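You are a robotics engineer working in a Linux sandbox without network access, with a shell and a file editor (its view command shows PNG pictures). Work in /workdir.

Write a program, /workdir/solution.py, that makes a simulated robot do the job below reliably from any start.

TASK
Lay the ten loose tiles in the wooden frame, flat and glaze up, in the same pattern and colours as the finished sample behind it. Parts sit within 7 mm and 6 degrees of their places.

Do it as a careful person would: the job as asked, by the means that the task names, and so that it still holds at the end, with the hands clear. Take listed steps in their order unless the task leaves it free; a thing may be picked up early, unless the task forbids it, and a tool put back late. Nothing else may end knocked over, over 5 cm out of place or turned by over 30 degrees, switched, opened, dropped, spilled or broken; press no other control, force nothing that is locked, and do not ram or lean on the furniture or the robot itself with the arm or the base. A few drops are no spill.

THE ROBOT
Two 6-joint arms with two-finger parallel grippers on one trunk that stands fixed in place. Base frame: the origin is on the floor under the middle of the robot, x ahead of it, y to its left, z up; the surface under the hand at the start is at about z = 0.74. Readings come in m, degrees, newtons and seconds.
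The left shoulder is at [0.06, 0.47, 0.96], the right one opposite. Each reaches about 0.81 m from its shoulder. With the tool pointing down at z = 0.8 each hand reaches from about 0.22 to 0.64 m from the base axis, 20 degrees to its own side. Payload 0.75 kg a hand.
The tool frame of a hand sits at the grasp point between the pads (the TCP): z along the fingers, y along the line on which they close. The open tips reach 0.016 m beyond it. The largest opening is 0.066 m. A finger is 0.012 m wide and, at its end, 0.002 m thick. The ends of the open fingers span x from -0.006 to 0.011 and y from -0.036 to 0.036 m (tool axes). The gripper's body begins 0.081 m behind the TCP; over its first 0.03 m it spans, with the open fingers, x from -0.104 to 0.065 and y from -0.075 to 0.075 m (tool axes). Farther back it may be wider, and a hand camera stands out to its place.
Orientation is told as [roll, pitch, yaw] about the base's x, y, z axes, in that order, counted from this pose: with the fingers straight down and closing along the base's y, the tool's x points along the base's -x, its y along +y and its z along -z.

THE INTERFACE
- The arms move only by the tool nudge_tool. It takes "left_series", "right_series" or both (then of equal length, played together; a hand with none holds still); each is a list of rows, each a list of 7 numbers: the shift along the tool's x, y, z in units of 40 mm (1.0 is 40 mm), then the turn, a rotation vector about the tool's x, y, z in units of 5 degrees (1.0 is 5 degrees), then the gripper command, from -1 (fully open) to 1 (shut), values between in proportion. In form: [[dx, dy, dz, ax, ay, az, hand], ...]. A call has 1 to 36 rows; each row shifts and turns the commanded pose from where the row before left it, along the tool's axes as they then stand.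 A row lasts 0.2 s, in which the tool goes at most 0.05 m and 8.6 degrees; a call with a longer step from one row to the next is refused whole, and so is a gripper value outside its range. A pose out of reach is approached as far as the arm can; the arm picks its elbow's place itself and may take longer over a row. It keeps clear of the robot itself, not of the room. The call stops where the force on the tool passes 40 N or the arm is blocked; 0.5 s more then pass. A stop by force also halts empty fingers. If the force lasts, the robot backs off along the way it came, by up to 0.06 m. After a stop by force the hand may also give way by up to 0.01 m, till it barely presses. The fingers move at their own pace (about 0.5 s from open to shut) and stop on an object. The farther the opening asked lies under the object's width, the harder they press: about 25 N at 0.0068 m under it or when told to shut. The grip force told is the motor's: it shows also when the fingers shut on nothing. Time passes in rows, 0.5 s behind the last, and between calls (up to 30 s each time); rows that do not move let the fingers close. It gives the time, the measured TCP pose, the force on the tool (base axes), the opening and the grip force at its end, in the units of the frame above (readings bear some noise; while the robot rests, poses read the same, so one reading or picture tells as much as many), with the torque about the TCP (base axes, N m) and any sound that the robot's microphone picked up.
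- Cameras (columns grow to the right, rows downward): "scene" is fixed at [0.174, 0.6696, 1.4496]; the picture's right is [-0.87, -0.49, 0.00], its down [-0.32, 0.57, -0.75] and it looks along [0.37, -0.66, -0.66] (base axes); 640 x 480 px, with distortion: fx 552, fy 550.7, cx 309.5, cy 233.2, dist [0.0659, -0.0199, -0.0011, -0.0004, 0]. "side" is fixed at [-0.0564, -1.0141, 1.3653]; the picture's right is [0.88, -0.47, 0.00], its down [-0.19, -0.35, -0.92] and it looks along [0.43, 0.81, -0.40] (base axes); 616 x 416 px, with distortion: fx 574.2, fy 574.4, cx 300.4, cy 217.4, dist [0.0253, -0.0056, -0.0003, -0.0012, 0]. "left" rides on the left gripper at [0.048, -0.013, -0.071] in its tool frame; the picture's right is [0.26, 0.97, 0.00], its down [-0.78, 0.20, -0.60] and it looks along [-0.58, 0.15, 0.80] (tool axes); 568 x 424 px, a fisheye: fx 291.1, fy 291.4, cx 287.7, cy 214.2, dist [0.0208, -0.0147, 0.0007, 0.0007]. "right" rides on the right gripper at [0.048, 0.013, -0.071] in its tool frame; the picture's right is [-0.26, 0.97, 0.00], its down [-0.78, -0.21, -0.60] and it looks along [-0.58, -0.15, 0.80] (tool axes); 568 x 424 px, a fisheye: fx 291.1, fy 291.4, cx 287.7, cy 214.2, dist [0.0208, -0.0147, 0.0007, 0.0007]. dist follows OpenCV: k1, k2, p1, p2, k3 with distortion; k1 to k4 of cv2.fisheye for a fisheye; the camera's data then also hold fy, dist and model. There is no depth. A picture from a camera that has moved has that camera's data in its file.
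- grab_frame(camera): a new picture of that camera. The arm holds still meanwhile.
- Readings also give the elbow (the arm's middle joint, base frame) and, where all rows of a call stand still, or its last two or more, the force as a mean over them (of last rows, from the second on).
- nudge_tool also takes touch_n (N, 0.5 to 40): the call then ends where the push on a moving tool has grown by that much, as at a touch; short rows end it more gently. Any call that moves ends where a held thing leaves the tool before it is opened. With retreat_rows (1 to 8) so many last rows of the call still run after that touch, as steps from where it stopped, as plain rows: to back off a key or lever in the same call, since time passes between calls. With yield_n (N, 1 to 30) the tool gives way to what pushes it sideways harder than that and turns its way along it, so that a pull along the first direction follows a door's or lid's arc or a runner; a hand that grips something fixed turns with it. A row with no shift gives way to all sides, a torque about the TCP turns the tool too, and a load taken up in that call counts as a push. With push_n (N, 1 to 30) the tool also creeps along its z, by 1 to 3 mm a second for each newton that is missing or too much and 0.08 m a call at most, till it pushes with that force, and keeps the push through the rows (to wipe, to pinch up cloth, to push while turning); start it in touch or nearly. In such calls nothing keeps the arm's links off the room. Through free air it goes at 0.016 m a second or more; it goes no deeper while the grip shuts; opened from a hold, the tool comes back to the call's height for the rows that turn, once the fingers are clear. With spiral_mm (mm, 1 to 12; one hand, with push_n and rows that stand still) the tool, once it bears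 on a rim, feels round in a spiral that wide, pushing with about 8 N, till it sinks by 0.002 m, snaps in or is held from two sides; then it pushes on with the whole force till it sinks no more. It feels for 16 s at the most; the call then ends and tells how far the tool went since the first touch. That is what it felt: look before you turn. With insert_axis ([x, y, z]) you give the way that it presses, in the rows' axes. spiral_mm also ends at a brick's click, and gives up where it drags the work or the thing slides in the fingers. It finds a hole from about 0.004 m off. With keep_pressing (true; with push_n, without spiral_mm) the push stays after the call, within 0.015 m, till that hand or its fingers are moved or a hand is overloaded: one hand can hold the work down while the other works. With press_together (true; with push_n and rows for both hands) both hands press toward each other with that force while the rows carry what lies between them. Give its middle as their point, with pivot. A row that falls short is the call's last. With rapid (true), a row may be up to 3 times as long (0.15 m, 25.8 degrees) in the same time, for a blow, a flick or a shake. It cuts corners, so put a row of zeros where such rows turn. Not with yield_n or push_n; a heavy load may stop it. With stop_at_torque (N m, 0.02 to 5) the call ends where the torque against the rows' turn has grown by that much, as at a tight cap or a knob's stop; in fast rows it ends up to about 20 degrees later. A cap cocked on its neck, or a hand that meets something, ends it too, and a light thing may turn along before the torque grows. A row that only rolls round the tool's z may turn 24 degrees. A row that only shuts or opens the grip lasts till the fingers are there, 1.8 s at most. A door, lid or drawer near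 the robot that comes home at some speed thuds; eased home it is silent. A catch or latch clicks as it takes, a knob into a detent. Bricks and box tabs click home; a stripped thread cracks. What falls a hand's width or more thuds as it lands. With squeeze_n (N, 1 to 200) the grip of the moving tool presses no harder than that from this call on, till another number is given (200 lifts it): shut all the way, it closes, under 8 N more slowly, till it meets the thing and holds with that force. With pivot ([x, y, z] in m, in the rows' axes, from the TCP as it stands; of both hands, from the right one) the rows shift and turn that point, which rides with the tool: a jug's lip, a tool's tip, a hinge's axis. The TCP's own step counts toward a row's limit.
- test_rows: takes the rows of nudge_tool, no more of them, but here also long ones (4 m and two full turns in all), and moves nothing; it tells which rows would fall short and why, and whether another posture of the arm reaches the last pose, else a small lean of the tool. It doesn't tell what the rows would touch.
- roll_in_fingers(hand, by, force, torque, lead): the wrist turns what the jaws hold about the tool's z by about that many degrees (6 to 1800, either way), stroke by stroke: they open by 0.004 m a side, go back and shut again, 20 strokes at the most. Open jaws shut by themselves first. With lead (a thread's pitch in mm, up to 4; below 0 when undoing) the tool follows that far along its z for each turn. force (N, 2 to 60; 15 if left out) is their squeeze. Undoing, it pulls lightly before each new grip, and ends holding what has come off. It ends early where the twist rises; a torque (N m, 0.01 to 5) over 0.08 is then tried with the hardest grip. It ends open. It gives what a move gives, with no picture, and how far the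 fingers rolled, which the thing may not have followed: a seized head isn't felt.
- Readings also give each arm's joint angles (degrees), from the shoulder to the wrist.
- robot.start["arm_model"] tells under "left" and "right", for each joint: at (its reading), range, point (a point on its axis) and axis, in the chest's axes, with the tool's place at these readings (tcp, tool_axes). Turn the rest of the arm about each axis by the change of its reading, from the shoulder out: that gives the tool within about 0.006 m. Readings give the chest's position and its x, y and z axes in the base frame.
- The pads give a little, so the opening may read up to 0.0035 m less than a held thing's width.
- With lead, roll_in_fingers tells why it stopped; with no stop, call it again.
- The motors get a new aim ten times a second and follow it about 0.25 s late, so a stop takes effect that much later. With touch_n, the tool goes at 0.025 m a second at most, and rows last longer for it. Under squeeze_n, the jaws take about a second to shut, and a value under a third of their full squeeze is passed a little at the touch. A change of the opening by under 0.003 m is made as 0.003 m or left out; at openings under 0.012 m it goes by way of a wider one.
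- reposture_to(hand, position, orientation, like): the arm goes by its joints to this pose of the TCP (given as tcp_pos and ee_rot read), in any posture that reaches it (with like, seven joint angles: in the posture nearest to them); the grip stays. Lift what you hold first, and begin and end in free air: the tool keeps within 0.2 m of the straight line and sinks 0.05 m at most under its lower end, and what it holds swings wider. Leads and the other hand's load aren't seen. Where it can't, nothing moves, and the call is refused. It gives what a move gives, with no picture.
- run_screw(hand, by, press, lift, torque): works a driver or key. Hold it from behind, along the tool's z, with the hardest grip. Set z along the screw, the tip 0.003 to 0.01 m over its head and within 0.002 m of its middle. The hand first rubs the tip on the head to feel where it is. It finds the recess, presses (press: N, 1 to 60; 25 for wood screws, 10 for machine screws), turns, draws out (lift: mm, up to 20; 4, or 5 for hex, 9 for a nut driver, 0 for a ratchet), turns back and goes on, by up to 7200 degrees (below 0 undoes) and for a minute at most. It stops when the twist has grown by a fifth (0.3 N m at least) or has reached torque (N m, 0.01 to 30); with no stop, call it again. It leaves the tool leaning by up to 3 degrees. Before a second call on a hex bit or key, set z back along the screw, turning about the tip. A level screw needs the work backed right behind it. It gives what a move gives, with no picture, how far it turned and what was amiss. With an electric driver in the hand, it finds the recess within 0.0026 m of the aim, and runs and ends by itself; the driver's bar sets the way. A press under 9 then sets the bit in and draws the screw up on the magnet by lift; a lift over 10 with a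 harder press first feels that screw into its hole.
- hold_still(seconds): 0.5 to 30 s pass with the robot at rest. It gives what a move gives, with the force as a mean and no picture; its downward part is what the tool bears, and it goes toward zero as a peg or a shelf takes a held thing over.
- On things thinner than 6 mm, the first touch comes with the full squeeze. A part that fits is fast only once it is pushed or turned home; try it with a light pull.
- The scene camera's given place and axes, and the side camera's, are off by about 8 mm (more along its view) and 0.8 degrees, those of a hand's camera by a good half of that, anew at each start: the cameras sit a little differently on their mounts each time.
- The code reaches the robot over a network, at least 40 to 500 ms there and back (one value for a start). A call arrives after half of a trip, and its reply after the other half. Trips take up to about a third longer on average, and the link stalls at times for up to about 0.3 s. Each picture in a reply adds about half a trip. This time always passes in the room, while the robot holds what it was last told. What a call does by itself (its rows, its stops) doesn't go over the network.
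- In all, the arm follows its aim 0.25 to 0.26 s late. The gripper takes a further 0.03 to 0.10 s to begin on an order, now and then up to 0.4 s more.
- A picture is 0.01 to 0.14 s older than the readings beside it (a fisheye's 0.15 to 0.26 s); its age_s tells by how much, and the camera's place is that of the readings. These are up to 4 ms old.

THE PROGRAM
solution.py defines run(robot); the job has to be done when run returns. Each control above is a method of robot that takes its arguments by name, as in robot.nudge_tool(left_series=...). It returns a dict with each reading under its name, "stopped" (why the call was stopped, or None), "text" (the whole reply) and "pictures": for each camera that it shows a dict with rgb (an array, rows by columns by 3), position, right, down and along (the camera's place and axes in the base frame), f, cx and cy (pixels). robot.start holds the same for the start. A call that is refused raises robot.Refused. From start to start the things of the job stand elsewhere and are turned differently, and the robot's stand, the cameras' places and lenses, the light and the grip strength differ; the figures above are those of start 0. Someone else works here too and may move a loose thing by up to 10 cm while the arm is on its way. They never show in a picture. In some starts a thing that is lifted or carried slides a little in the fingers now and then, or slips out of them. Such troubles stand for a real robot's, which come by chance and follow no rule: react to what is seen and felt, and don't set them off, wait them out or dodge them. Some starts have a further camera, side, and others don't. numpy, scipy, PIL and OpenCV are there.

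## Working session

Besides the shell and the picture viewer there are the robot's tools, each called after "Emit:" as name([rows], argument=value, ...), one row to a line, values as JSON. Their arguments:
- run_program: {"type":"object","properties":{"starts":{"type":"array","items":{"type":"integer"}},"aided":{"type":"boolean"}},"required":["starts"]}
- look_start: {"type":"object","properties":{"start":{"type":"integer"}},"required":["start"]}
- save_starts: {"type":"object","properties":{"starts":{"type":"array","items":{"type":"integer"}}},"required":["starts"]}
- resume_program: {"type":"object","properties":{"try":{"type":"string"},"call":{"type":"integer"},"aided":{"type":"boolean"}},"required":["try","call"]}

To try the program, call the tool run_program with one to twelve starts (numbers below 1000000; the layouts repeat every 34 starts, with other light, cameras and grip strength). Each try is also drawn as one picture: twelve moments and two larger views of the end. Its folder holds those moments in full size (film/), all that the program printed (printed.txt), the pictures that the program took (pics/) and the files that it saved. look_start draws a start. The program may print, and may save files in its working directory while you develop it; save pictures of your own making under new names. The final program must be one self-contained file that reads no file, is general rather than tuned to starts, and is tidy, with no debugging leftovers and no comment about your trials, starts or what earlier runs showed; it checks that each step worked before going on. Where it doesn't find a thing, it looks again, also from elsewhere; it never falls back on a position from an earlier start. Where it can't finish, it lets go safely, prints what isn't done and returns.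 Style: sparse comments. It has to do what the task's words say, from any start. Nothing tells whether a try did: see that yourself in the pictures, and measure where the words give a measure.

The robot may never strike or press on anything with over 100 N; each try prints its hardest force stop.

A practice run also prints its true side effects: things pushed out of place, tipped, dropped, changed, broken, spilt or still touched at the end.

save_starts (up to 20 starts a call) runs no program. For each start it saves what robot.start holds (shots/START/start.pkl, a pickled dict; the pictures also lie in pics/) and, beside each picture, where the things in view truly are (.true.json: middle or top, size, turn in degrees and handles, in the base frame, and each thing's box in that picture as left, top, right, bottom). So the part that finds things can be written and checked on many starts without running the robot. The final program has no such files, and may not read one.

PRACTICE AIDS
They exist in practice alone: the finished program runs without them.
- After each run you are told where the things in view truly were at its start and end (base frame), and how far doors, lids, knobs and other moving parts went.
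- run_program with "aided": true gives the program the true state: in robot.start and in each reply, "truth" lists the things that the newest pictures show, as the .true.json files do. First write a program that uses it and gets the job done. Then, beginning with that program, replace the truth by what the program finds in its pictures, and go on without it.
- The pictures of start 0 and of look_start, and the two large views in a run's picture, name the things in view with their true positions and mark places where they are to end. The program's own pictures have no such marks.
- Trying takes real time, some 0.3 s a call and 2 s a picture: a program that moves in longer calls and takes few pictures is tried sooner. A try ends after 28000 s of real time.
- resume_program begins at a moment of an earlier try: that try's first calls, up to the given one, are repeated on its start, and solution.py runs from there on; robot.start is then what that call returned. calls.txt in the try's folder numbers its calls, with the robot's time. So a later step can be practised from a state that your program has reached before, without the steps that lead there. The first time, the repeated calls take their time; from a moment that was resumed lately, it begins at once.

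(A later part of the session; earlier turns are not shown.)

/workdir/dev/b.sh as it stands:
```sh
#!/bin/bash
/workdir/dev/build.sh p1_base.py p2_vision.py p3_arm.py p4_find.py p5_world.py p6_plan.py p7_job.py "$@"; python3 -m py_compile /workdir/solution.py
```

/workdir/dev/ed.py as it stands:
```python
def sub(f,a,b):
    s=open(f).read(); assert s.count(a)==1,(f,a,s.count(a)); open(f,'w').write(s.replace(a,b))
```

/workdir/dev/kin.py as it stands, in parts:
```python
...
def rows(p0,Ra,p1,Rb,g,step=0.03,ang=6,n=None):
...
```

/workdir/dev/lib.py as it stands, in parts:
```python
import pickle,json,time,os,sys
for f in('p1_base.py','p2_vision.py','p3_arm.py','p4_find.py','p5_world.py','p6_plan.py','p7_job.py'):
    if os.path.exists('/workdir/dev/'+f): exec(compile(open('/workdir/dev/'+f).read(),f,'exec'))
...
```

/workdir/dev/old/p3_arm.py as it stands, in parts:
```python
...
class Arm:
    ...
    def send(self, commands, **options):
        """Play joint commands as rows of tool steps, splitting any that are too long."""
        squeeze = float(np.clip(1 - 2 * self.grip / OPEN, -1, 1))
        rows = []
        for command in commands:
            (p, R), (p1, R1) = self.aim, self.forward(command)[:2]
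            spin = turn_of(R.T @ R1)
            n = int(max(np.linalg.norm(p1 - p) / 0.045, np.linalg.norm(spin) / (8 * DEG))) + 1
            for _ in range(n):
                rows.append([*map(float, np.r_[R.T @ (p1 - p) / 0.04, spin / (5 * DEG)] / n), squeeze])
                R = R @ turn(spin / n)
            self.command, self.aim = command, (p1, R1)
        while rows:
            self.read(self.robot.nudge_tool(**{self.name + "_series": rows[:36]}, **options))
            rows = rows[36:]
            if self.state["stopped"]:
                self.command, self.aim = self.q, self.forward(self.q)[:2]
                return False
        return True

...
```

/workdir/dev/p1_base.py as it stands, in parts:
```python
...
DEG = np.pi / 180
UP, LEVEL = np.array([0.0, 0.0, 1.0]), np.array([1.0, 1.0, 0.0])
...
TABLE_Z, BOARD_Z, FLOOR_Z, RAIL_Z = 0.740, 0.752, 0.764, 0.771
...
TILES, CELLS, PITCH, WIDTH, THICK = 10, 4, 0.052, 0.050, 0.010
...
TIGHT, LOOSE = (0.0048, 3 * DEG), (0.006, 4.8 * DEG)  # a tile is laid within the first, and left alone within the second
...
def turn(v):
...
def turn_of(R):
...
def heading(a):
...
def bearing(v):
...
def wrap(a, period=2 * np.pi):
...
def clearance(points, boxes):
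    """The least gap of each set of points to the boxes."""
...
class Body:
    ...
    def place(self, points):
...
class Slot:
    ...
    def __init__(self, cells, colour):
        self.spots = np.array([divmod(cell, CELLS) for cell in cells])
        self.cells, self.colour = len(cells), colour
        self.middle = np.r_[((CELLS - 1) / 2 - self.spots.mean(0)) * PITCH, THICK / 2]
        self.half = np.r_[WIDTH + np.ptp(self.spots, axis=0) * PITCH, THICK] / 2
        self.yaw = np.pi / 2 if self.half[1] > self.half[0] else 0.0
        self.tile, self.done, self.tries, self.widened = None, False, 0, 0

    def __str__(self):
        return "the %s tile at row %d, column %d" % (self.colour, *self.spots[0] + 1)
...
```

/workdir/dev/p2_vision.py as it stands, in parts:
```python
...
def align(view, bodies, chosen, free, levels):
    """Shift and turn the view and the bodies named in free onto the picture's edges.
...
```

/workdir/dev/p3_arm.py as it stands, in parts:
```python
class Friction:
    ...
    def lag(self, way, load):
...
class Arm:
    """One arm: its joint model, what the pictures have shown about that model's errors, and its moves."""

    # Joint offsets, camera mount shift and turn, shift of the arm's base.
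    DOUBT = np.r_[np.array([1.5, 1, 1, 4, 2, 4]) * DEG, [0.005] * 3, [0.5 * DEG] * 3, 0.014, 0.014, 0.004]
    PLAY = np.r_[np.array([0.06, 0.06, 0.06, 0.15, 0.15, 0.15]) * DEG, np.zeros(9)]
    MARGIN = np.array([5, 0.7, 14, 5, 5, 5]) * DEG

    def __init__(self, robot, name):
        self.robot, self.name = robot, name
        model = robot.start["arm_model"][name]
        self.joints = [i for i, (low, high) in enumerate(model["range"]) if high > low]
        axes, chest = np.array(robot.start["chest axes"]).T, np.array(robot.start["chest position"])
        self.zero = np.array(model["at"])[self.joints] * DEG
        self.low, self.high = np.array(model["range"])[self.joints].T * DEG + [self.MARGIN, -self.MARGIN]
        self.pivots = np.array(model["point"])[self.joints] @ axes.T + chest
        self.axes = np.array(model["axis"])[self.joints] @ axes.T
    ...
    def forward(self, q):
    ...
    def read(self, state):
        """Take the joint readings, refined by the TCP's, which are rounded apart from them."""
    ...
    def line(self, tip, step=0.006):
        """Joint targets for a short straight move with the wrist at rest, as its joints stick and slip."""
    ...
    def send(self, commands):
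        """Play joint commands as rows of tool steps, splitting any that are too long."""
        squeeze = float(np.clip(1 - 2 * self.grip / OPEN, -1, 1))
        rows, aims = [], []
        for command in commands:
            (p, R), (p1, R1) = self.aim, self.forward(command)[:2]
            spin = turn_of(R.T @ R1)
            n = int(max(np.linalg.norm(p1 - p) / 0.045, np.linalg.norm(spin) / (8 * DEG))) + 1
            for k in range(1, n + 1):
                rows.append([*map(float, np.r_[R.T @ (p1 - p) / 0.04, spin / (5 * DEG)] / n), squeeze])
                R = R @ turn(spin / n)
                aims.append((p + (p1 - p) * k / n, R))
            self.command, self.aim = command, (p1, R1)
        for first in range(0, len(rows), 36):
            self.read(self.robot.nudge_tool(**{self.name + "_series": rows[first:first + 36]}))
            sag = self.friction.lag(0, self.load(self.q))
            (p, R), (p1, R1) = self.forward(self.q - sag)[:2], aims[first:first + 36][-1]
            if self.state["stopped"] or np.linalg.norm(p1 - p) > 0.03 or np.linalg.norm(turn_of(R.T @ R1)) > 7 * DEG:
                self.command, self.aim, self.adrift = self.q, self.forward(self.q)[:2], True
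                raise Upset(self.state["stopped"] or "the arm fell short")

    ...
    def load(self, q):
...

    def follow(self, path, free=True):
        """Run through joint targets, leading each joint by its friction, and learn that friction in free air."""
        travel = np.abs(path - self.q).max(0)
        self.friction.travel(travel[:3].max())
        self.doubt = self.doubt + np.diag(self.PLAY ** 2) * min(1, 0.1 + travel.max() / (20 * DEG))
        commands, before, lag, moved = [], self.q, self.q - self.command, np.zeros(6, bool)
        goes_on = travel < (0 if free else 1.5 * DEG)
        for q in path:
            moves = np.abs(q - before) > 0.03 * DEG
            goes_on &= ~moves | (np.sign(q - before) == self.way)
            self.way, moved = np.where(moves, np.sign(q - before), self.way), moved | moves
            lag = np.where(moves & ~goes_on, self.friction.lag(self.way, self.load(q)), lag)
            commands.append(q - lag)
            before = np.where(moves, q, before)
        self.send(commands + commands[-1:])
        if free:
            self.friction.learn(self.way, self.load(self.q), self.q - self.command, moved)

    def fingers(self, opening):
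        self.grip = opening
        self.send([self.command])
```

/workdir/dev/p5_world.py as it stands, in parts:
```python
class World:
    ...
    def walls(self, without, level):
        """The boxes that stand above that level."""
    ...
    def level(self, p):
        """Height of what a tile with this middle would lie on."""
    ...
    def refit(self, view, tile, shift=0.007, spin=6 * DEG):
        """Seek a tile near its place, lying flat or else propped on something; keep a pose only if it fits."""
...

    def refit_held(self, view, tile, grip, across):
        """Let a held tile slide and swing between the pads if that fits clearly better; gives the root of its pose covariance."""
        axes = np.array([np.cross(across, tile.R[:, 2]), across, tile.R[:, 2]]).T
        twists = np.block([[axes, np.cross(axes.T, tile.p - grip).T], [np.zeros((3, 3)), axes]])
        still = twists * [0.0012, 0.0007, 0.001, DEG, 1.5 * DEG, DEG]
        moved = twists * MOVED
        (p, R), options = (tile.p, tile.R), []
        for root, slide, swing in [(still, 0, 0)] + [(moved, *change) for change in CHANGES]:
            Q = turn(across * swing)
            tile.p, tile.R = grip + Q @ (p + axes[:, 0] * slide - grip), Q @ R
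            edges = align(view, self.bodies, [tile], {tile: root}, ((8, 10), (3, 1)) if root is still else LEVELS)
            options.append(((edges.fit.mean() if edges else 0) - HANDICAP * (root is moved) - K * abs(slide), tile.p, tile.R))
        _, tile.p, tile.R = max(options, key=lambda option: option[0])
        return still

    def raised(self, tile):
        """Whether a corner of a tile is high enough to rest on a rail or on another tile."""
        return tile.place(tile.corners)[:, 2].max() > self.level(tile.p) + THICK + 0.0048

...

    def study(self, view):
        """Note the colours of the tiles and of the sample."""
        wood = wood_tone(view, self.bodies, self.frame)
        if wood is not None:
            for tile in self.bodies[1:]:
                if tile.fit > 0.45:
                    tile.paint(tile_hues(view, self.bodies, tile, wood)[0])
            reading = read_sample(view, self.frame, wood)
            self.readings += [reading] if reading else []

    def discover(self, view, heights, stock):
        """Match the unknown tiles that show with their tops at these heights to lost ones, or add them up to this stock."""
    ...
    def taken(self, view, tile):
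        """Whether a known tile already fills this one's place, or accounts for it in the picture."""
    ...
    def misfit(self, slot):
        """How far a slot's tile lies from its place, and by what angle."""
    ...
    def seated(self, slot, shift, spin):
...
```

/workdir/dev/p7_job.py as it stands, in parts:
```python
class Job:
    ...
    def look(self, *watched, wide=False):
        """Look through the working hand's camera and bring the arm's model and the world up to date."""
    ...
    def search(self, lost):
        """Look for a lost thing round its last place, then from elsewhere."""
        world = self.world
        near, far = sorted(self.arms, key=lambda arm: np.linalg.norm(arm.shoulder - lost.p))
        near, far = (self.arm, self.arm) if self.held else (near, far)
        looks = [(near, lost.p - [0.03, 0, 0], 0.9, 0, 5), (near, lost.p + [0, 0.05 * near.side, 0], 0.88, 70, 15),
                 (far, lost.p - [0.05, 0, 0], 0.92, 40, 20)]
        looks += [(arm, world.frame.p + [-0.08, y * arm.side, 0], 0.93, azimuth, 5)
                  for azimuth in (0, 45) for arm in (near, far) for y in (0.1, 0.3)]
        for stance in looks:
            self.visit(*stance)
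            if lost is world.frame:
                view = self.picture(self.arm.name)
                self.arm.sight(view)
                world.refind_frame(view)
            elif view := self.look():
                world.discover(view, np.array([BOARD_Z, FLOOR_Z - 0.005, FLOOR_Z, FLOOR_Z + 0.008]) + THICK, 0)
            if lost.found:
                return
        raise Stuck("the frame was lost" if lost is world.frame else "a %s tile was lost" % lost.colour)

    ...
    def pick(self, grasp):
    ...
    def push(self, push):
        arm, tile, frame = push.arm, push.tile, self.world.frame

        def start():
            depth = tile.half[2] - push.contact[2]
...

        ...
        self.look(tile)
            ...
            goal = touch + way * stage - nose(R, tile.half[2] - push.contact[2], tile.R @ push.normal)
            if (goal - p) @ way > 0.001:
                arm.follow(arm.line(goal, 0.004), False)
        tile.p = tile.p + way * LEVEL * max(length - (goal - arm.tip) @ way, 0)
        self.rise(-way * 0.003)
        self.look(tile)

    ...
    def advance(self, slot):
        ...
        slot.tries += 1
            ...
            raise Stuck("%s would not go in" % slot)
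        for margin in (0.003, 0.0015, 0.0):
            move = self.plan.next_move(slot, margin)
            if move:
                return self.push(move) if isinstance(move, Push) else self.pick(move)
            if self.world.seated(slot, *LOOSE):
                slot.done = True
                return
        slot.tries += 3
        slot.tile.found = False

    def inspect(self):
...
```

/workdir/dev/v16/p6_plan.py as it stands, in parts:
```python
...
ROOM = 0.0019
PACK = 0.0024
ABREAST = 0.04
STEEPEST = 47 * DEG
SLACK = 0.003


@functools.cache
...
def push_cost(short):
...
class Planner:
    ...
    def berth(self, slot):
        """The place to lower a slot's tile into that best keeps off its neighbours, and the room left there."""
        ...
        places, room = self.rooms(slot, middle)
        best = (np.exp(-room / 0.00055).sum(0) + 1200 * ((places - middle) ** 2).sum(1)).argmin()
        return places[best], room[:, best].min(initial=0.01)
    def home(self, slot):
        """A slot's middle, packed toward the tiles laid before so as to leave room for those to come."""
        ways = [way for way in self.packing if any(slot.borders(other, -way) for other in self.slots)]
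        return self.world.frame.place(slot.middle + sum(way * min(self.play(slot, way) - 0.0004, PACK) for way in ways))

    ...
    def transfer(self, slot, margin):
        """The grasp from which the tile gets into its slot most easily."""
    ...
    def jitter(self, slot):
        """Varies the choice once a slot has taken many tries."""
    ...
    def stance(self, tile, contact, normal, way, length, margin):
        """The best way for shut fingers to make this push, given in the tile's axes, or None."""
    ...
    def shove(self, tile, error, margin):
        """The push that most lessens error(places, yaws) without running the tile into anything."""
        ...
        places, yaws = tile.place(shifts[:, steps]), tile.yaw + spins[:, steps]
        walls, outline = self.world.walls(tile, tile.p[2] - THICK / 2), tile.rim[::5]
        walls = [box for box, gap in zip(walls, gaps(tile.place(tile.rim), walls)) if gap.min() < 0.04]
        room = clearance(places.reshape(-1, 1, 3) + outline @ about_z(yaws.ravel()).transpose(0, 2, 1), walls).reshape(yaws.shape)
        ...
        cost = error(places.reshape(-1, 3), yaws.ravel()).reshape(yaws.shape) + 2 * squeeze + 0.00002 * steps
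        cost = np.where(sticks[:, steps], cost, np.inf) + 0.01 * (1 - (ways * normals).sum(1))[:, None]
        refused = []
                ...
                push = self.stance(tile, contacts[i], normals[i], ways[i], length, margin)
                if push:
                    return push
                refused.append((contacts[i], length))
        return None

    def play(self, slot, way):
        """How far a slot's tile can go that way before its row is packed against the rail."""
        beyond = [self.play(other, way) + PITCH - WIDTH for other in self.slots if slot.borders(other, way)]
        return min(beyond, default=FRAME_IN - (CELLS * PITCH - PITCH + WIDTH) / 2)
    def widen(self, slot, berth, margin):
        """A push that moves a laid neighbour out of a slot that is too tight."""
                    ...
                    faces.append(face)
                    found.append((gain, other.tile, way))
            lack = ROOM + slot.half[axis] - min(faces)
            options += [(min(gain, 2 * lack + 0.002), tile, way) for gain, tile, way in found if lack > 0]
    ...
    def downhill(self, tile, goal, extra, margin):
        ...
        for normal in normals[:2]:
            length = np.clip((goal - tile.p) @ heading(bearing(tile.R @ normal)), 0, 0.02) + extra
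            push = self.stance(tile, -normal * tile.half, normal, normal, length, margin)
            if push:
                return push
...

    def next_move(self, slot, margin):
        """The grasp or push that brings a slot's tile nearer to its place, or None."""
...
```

```bash
cd /workdir/dev; export H=0.08
for x in "CHANGES=list(itertools.product((-.012,-.006,0,.006,.012),(-.1,0,.1)));LEVELS=((20,30),(6,5),(3,1));MOVED=[.003,.001,.002,.02,.06,.02];K=5" "CHANGES=list(itertools.product((-.008,0,.008),(-.1,0,.1)));LEVELS=((20,30),(6,5),(3,1));MOVED=[.003,.001,.002,.02,.06,.02];K=5;HANDICAP=0.06" ; do echo $x;  X=$x PERT=1 python3 rp.py m6p held '016_start*' | head -1;  X=$x python3 rp.py m6 held '016_start*' | head -1; done
```

```text
CHANGES=list(itertools.product((-.012,-.006,0,.006,.012),(-.1,0,.1)));LEVELS=((20,30),(6,5),(3,1));MOVED=[.003,.001,.002,.02,.06,.02];K=5
held 724 rms [1.27 1.05 1.01 0.61 0.97] xy pct50/90/99 [0.95 2.29 5.49] >2.5: 62 tilt>3: 15 fit 0.69 cpu 0.18
held 724 rms [1.13 0.69 0.75 0.48 0.52] xy pct50/90/99 [0.9  1.9  4.17] >2.5: 35 tilt>3: 0 fit 0.70 cpu 0.19
CHANGES=list(itertools.product((-.008,0,.008),(-.1,0,.1)));LEVELS=((20,30),(6,5),(3,1));MOVED=[.003,.001,.002,.02,.06,.02];K=5;HANDICAP=0.06
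held 724 rms [1.22 1.14 0.98 0.6  0.89] xy pct50/90/99 [0.95 2.32 5.89] >2.5: 63 tilt>3: 11 fit 0.69 cpu 0.13
held 724 rms [1.24 0.69 0.73 0.48 0.73] xy pct50/90/99 [0.91 1.91 4.28] >2.5: 37 tilt>3: 3 fit 0.70 cpu 0.13
```

```bash
cd /workdir/dev; python3 - <<'E'
from ed import sub
import re
s=open('p1_base.py').read(); s=re.sub(r'import os; HANDICAP.*\n','',s); open('p1_base.py','w').write(s)
s=open('p5_world.py').read()
a=s.index('    def refit_held'); b=s.index('    def raised')
s=s[:a]+'''    def refit_held(self, view, tile, grip, across):
        """Let a held tile slide and swing between the pads if that fits clearly better; gives the root of its pose covariance."""
        axes = np.array([np.cross(across, tile.R[:, 2]), across, tile.R[:, 2]]).T
        twists = np.block([[axes, np.cross(axes.T, tile.p - grip).T], [np.zeros((3, 3)), axes]])
        still = twists * [0.0012, 0.0007, 0.001, DEG, 1.5 * DEG, DEG]
        moved = twists * [0.003, 0.001, 0.002, DEG, 3.5 * DEG, DEG]
        p, R, options = tile.p, tile.R, []
        changes = itertools.product([moved], np.linspace(-0.012, 0.012, 5), (-6 * DEG, 0, 6 * DEG))
        for root, slide, swing in [(still, 0, 0), *changes]:
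            Q = turn(across * swing)
            tile.p, tile.R = grip + Q @ (p + axes[:, 0] * slide - grip), Q @ R
            edges = align(view, self.bodies, [tile], {tile: root}, ((8 if root is still else 20, 30), (6, 5), (3, 1)))
            options.append(((edges.fit.mean() if edges else 0) - 0.08 * (root is moved) - 5 * abs(slide), tile.p, tile.R))
        _, tile.p, tile.R = max(options, key=lambda option: option[0])
        return still

'''+s[b:]
open('p5_world.py','w').write(s)

# arm
sub('p3_arm.py','''        rows, aims = [], []
''','''        rows = []
''')
sub('p3_arm.py','''                aims.append((p + (p1 - p) * k / n, R))
''','')
sub('p3_arm.py','''            for k in range(1, n + 1):
                rows.append''','''            for _ in range(n):
                rows.append''')
sub('p3_arm.py','''            sag = self.friction.lag(0, self.load(self.q))
            (p, R), (p1, R1) = self.forward(self.q - sag)[:2], aims[first:first + 36][-1]
            if self.state["stopped"] or np.linalg.norm(p1 - p) > 0.03 or np.linalg.norm(turn_of(R.T @ R1)) > 7 * DEG:
''','''            if self.state["stopped"] or "out of reach" in self.state["text"]:
''')
sub('p3_arm.py','''    def follow(self, path, free=True):
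''','''    def trail(self):
        """How far the joints trail their commands, cut to what friction explains so that no push builds up."""
        low, high = np.sort([self.friction.lag(way, self.load(self.q)) for way in (1, -1)], axis=0)
        return np.clip(self.q - self.command, low - self.GIVE, high + self.GIVE)

    def follow(self, path, free=True):
''')
sub('p3_arm.py','[], self.q, self.q - self.command, np.zeros(6, bool)','[], self.q, self.trail(), np.zeros(6, bool)')
sub('p3_arm.py','''    MARGIN = np.array([5, 0.7, 14, 5, 5, 5]) * DEG
''','''    MARGIN = np.array([5, 0.7, 14, 5, 5, 5]) * DEG
    GIVE = np.array([0.15, 0.6, 0.7, 4, 4, 4]) * DEG
''')
sub('p3_arm.py','''    def fingers(self, opening):
        self.grip = opening
''','''    def fingers(self, opening):
        """Ease off whatever the hand presses on, then open or shut it."""
        if np.abs(self.q - self.command - self.trail()).max() > 0.1 * DEG:
            self.send([self.q - self.trail()])
        self.grip = opening
''')

# planner
sub('p6_plan.py','''        best = (np.exp(-room / 0.00055).sum(0) + 1200''','''        best = ((np.exp(-room / 0.00055) + 0.3 * np.exp(-room / 0.002)).sum(0) + 1200''')
sub('p6_plan.py','self.play(slot, way) - 0.0004, PACK','self.play(slot, way) - 0.001, PACK')
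sub('p6_plan.py','''        walls, outline = self.world.walls(tile, tile.p[2] - THICK / 2), tile.rim[::5]
''','''        walls, outline = self.world.walls(tile, tile.p[2] - THICK / 2), tile.rim[::5] - UP * 0.02
''')
sub('p6_plan.py','''        cost = np.where(sticks[:, steps], cost, np.inf)''','''        cost = np.where(sticks[:, steps] & (squeeze < 0.0025), cost, np.inf)''')
sub('p6_plan.py','''                    found.append((gain, other.tile, way))
''','''                    found += [(gain, other.tile, way)] * (slot.widened.count(other.tile) < 2)
''')
sub('p6_plan.py','''                if push:
                    return push
        return None

    def downhill(self, tile, goal, extra, margin):
        """A push on the raised side of a propped tile, on to the goal and that much farther."""
''','''                if push:
                    slot.widened.append(tile)
                    return push
        return None

    def downhill(self, tile, goal, extra, margin):
        """A push on the raised side of a propped tile, on to the goal and that much farther, as far as there is room."""
''')
sub('p6_plan.py','''            length = np.clip((goal - tile.p) @ heading(bearing(tile.R @ normal)), 0, 0.02) + extra
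            push = self.stance(tile, -normal * tile.half, normal, normal, length, margin)
''','''            way, front = heading(bearing(tile.R @ normal)), tile.rim[tile.rim @ normal > (tile.rim @ normal).max() - 1e-6]
            runs = np.linspace(0, np.clip((goal - tile.p) @ way, 0, 0.02) + extra, 20)
            room = clearance(tile.place(front) - UP * 0.02 + runs[:, None, None] * way, self.world.walls(tile, self.world.level(tile.p)))
            length = runs[np.logical_and.accumulate(room > min(room[0], 0) - 0.004)][-1]
            push = self.stance(tile, -normal * tile.half, normal, normal, length, margin)
''')
s=open('p6_plan.py').read()
a=s.index('    def next_move')
s=s[:a]+'''    def progress(self, slot, margin):
        """The grasp or push that brings a slot's tile nearer to its place, or None."""
        frame, tile = self.world.frame, slot.tile
        (berth, room), (off, turned) = self.berth(slot), self.world.misfit(slot)
        goal = self.home(slot) if off < ABREAST else berth

        def error(places, yaws):
            spin = np.abs(wrap(yaws - frame.yaw - slot.yaw, tile.period))
            return np.abs((places - goal) @ frame.R[:, :2]).sum(1) + 0.8 * spin * np.linalg.norm(tile.half)

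        if room < ROOM and off > 0.02 and len(slot.widened) < 5 and (push := self.widen(slot, berth, margin)):
            return push
        if not tile.flat and off < 0.018 and turned < 15 * DEG and slot.tries % 5:
            if push := self.downhill(tile, berth, 0.003 + turned * tile.half[0], margin):
                return push
        grasp = self.transfer(slot, margin)
        if tile.flat and tile.carrier is frame:
            cost = push_cost(error(tile.p[None], np.array([tile.yaw]))[0])
            if (grasp is None or cost < 2 + grasp.cost - self.jitter(slot)) and (push := self.shove(tile, error, margin)):
                return push
        return grasp

    def dislodge(self, slot, margin):
        """A push that makes a tile easier to grasp, or None."""
        def lack(places, yaws):
            return np.min([self.lack(arm, tile, places, yaws) for arm in self.arms], axis=0)

        tile = slot.tile
        return self.shove(tile, lack, margin) if tile.flat else self.downhill(tile, tile.p, 0.015, margin)

    def next_move(self, slot):
        """The move with the most room for the fingers; None if there is none, or no easy one for a tile that is nearly in place."""
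        if self.world.seated(slot, *LOOSE):
            return self.progress(slot, MARGINS[0])
        options = list(itertools.product((self.progress, self.dislodge), MARGINS))
        if slot.tries % 6 == 0:
            options.sort(key=lambda option: -option[1])
        return next(filter(None, (move(slot, margin) for move, margin in options)), None)
'''
s=s.replace('SLACK = 0.003\n','SLACK = 0.003\nMARGINS = (0.003, 0.0015, 0.0)\n')
open('p6_plan.py','w').write(s)
sub('p1_base.py','None, False, 0, 0\n\n    def __str__','None, False, 0, []\n\n    def __str__')

# job
sub('p7_job.py','''        for margin in (0.003, 0.0015, 0.0):
            move = self.plan.next_move(slot, margin)
            if move:
                return self.push(move) if isinstance(move, Push) else self.pick(move)
            if self.world.seated(slot, *LOOSE):
                slot.done = True
                return
        slot.tries += 3
        slot.tile.found = False
''','''        move = self.plan.next_move(slot)
        if isinstance(move, Push):
            self.push(move)
        elif move:
            self.pick(move)
        elif self.world.seated(slot, *LOOSE):
            slot.done = True
        else:
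            slot.tries += 3
            slot.tile.found = False
''')
sub('p7_job.py','''            if (goal - p) @ way > 0.001:
                arm.follow(arm.line(goal, 0.004), False)
''','''            if (goal - p) @ way > 0.001:
                arm.follow(arm.line(goal, 0.004), False)
            if (goal - arm.tip) @ way > 0.007:
                break
''')
sub('p7_job.py','''        tile.p = tile.p + way * LEVEL * max(length - (goal - arm.tip) @ way, 0)
''','''        tile.p = tile.p + way * LEVEL * max(stage - (goal - arm.tip) @ way, 0)
''')
sub('p7_job.py','''            elif view := self.look():
                world.discover(view, np.array([BOARD_Z, FLOOR_Z - 0.005, FLOOR_Z, FLOOR_Z + 0.008]) + THICK, 0)
''','''            elif view := self.look():
                world.refind_tile(view, lost)
''')
sub('p5_world.py','''    def study(self, view):
''','''    def refind_tile(self, view, tile):
        """Seek a lost tile at its last place, and else all over the board."""
        if self.refit(view, tile) > 0.6 and not self.taken(view, tile):
            tile.found, tile.missed = True, 0
        else:
            self.discover(view, np.array([BOARD_Z, FLOOR_Z - 0.005, FLOOR_Z, FLOOR_Z + 0.008]) + THICK, 0)

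    def study(self, view):
''')
E
cat t_plan.py
```

```text
from lib import *
import copy
PAT='YWBYWWGGWGGWGGBW'; HU=np.eye(4)[['WYGB'.index(k) for k in PAT]]
rng=np.random.default_rng(1)
def trial(s,shift=(0,0),verbose=True):
    st=load(s)
    class Rb: start=st
    arms=[Arm(Rb,h) for h in('left','right')]
    tiles,frame=true_world(s)
    for b in tiles+[frame]: b.p[:2]+=shift
    w=World(frame); w.tiles=tiles
    job=Job(Rb); job.world=w; job.plan=plan=Planner(w,arms,best_pattern(HU,np.zeros((2,16)),tiles)); out=[]
    def shove(t,c,d,L,depth=0):
        for _ in range(int(L/0.0005)):
            r=t.R@(c*LEVEL); g=0.5*t.half@t.half; I=g+r@r; t.p=t.p+0.0005*(g*d+r*(r@d))/I; t.R=about_z(0.0005*np.cross(r,d)[2]/I)@t.R
            relax(t)
    def relax(t0):
        for it in range(6):
            hit=False
            for t in [x for x in tiles if x.carrier is frame]:
                P=t.place(t.rim)
                for o in [x for x in tiles if x is not t and x.carrier is frame]+[frame]:
                    q=o.local(P)[:,:2]
                    if o is frame: pen=np.abs(q)-FRAME_IN; i,k=np.unravel_index(pen.argmax(),pen.shape); n=-np.sign(q[i,k])*o.R[:,k]; d=pen[i,k]
                    else:
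                        pen=o.half[:2]-np.abs(q); i=pen.min(1).argmax(); k=pen[i].argmin(); n=np.sign(q[i,k])*o.R[:,k]; d=pen[i,k]
                    if d>2e-5:
                        hit=True
                        for b,sg in([(t,1)] if o is frame else[(t,.5),(o,-.5)]):
                            r=(P[i]-b.p)*LEVEL; g=0.5*b.half@b.half; m=np.cross(r,n)[2]; f=sg*d/(1+m*m/g); b.p=b.p+f*n; b.R=about_z(f*m/g)@b.R
            if not hit: break
    for it in range(60):
        slots=job.open_slots()
        if not slots: break
        slot=slots[0]; slot.tries+=1
        for margin in(0.003,0.0015,0):
            m=plan.next_move(slot,margin)
            if m or w.seated(slot,*LOOSE): break
        if m is None:
            if w.seated(slot,*LOOSE): slot.done=True; out.append('accept'); continue
            out.append('STUCK '+str(slot)); break
        plan.arm=m.arm; t=m.tile; nm=m.arm.name[0].upper()+':'+t.colour[0]
        if isinstance(m,Grasp):
            hold=-m.point@m.axes,m.axes.T; b,room=plan.berth(slot); l=plan.landing(m.arm,t,hold,plan.spots(slot),t.R@m.axes,0.0015)
            t.p=plan.snug(m.arm,slot,l,hold).place+rng.normal(size=3)*0.0005; t.R=about_z(rng.normal()*0.4*DEG)@l.R@hold[1]; w.lay(t); relax(t)
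            if room<0 and verbose: out.append('\n'+str([(x.colour[0],np.round(frame.local(x.p)[:2]*1e3,1).tolist(),round(x.yaw/DEG)) for x in tiles if x.carrier is frame]))
            out.append('\n  %s%d%d lean%d back%d az%d short%d room%.1f'%(nm,*slot.spots[0],np.arccos(-l.R[2,2])/DEG,np.linalg.norm(m.point[:2])*1e3,bearing(l.R[:,2])/DEG,np.linalg.norm(l.place-b)*1e3,room*1e3))
        else:
            L=np.linalg.norm(frame.place(m.end)-t.place(m.contact)); d=t.R@m.way
            shove(t,m.contact+np.cross(UP,m.way)*rng.normal()*0.0015,d,L+rng.normal()*0.001); w.lay(t)
            out.append('[%s%s push%d@%d az%d lean%d]'%(nm,'' if t is slot.tile else'*',L*1e3,bearing(d)/DEG,bearing(m.axes[:,2])/DEG,np.arccos(-m.axes[2,2])/DEG))
    mis=np.array([w.misfit(x) for x in plan.slots])*[1e3,1/DEG]
    print(s,shift,'moves',it,'max',mis.max(0),*(out if verbose else[o for o in out if 'STUCK' in o]))
if __name__=='__main__':
    for s in sys.argv[1:]:
        t0=time.time(); trial(int(s)); print(time.time()-t0)
```

```bash
cd /workdir/dev; python3 - <<'E'
from ed import sub
sub('t_plan.py','''        for margin in(0.003,0.0015,0):
            m=plan.next_move(slot,margin)
            if m or w.seated(slot,*LOOSE): break
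''','''        m=plan.next_move(slot)
''')
E
python3 t_plan.py 0 8 9 | cut -c1-220; python3 rp.py m7 all '016_start*' | head -3; ./b.sh h1.py o.py
```

```text
0 (0, 0) moves 13 max [3.81 0.46] 
  L:y00 lean41 back5 az0 short0 room5.4 
  L:w10 lean29 back13 az0 short0 room5.4 
  R:w01 lean35 back0 az89 short93 room5.9 
  L:w01 lean47 back23 az0 short0 room5.9 
  R:b02 lean47 back5 az0 short26 room5.4 [R:b push23@9 az41 lean47] [R:b push5@11 az40 lean47] 
  R:y03 lean47 back0 az0 short0 room2.9 
  R:g12 lean35 back23 az89 short0 room2.9 
  L:g21 lean35 back0 az-90 short0 room6.0 
  L:g30 lean29 back0 az-90 short0 room2.4 
  L:b32 lean29 back0 az-90 short0 room2.8 
  R:w23 lean29 back0 az0 short0 room2.2
1.0652625560760498
held 724 rms [1.13 0.69 0.75 0.49 0.52] xy pct50/90/99 [0.91 1.91 4.17] >2.5: 35 tilt>3: 0 fit 0.70 cpu 0.18
lying 404 rms [1.3  0.89 0.55 0.64 0.64] xy pct50/90/99 [0.97 1.9  7.3 ] >2.5: 19 tilt>3: 8 fit 0.63 cpu 0.07
upsets [('start11', 167), ('start11', 303), ('start13', 438), ('start3', 347), ('start6', 430), ('start8', 293)] missed 84 frame missed 29Traceback (most recent call last):
  File "/workdir/dev/t_plan.py", line 54, in <module>
    t0=time.time(); trial(int(s)); print(time.time()-t0)
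                    ~~~~~^^^^^^^^
  File "/workdir/dev/t_plan.py", line 9, in trial
    tiles,frame=true_world(s)
    ^^^^^^^^^^^
TypeError: cannot unpack non-iterable NoneType object
```

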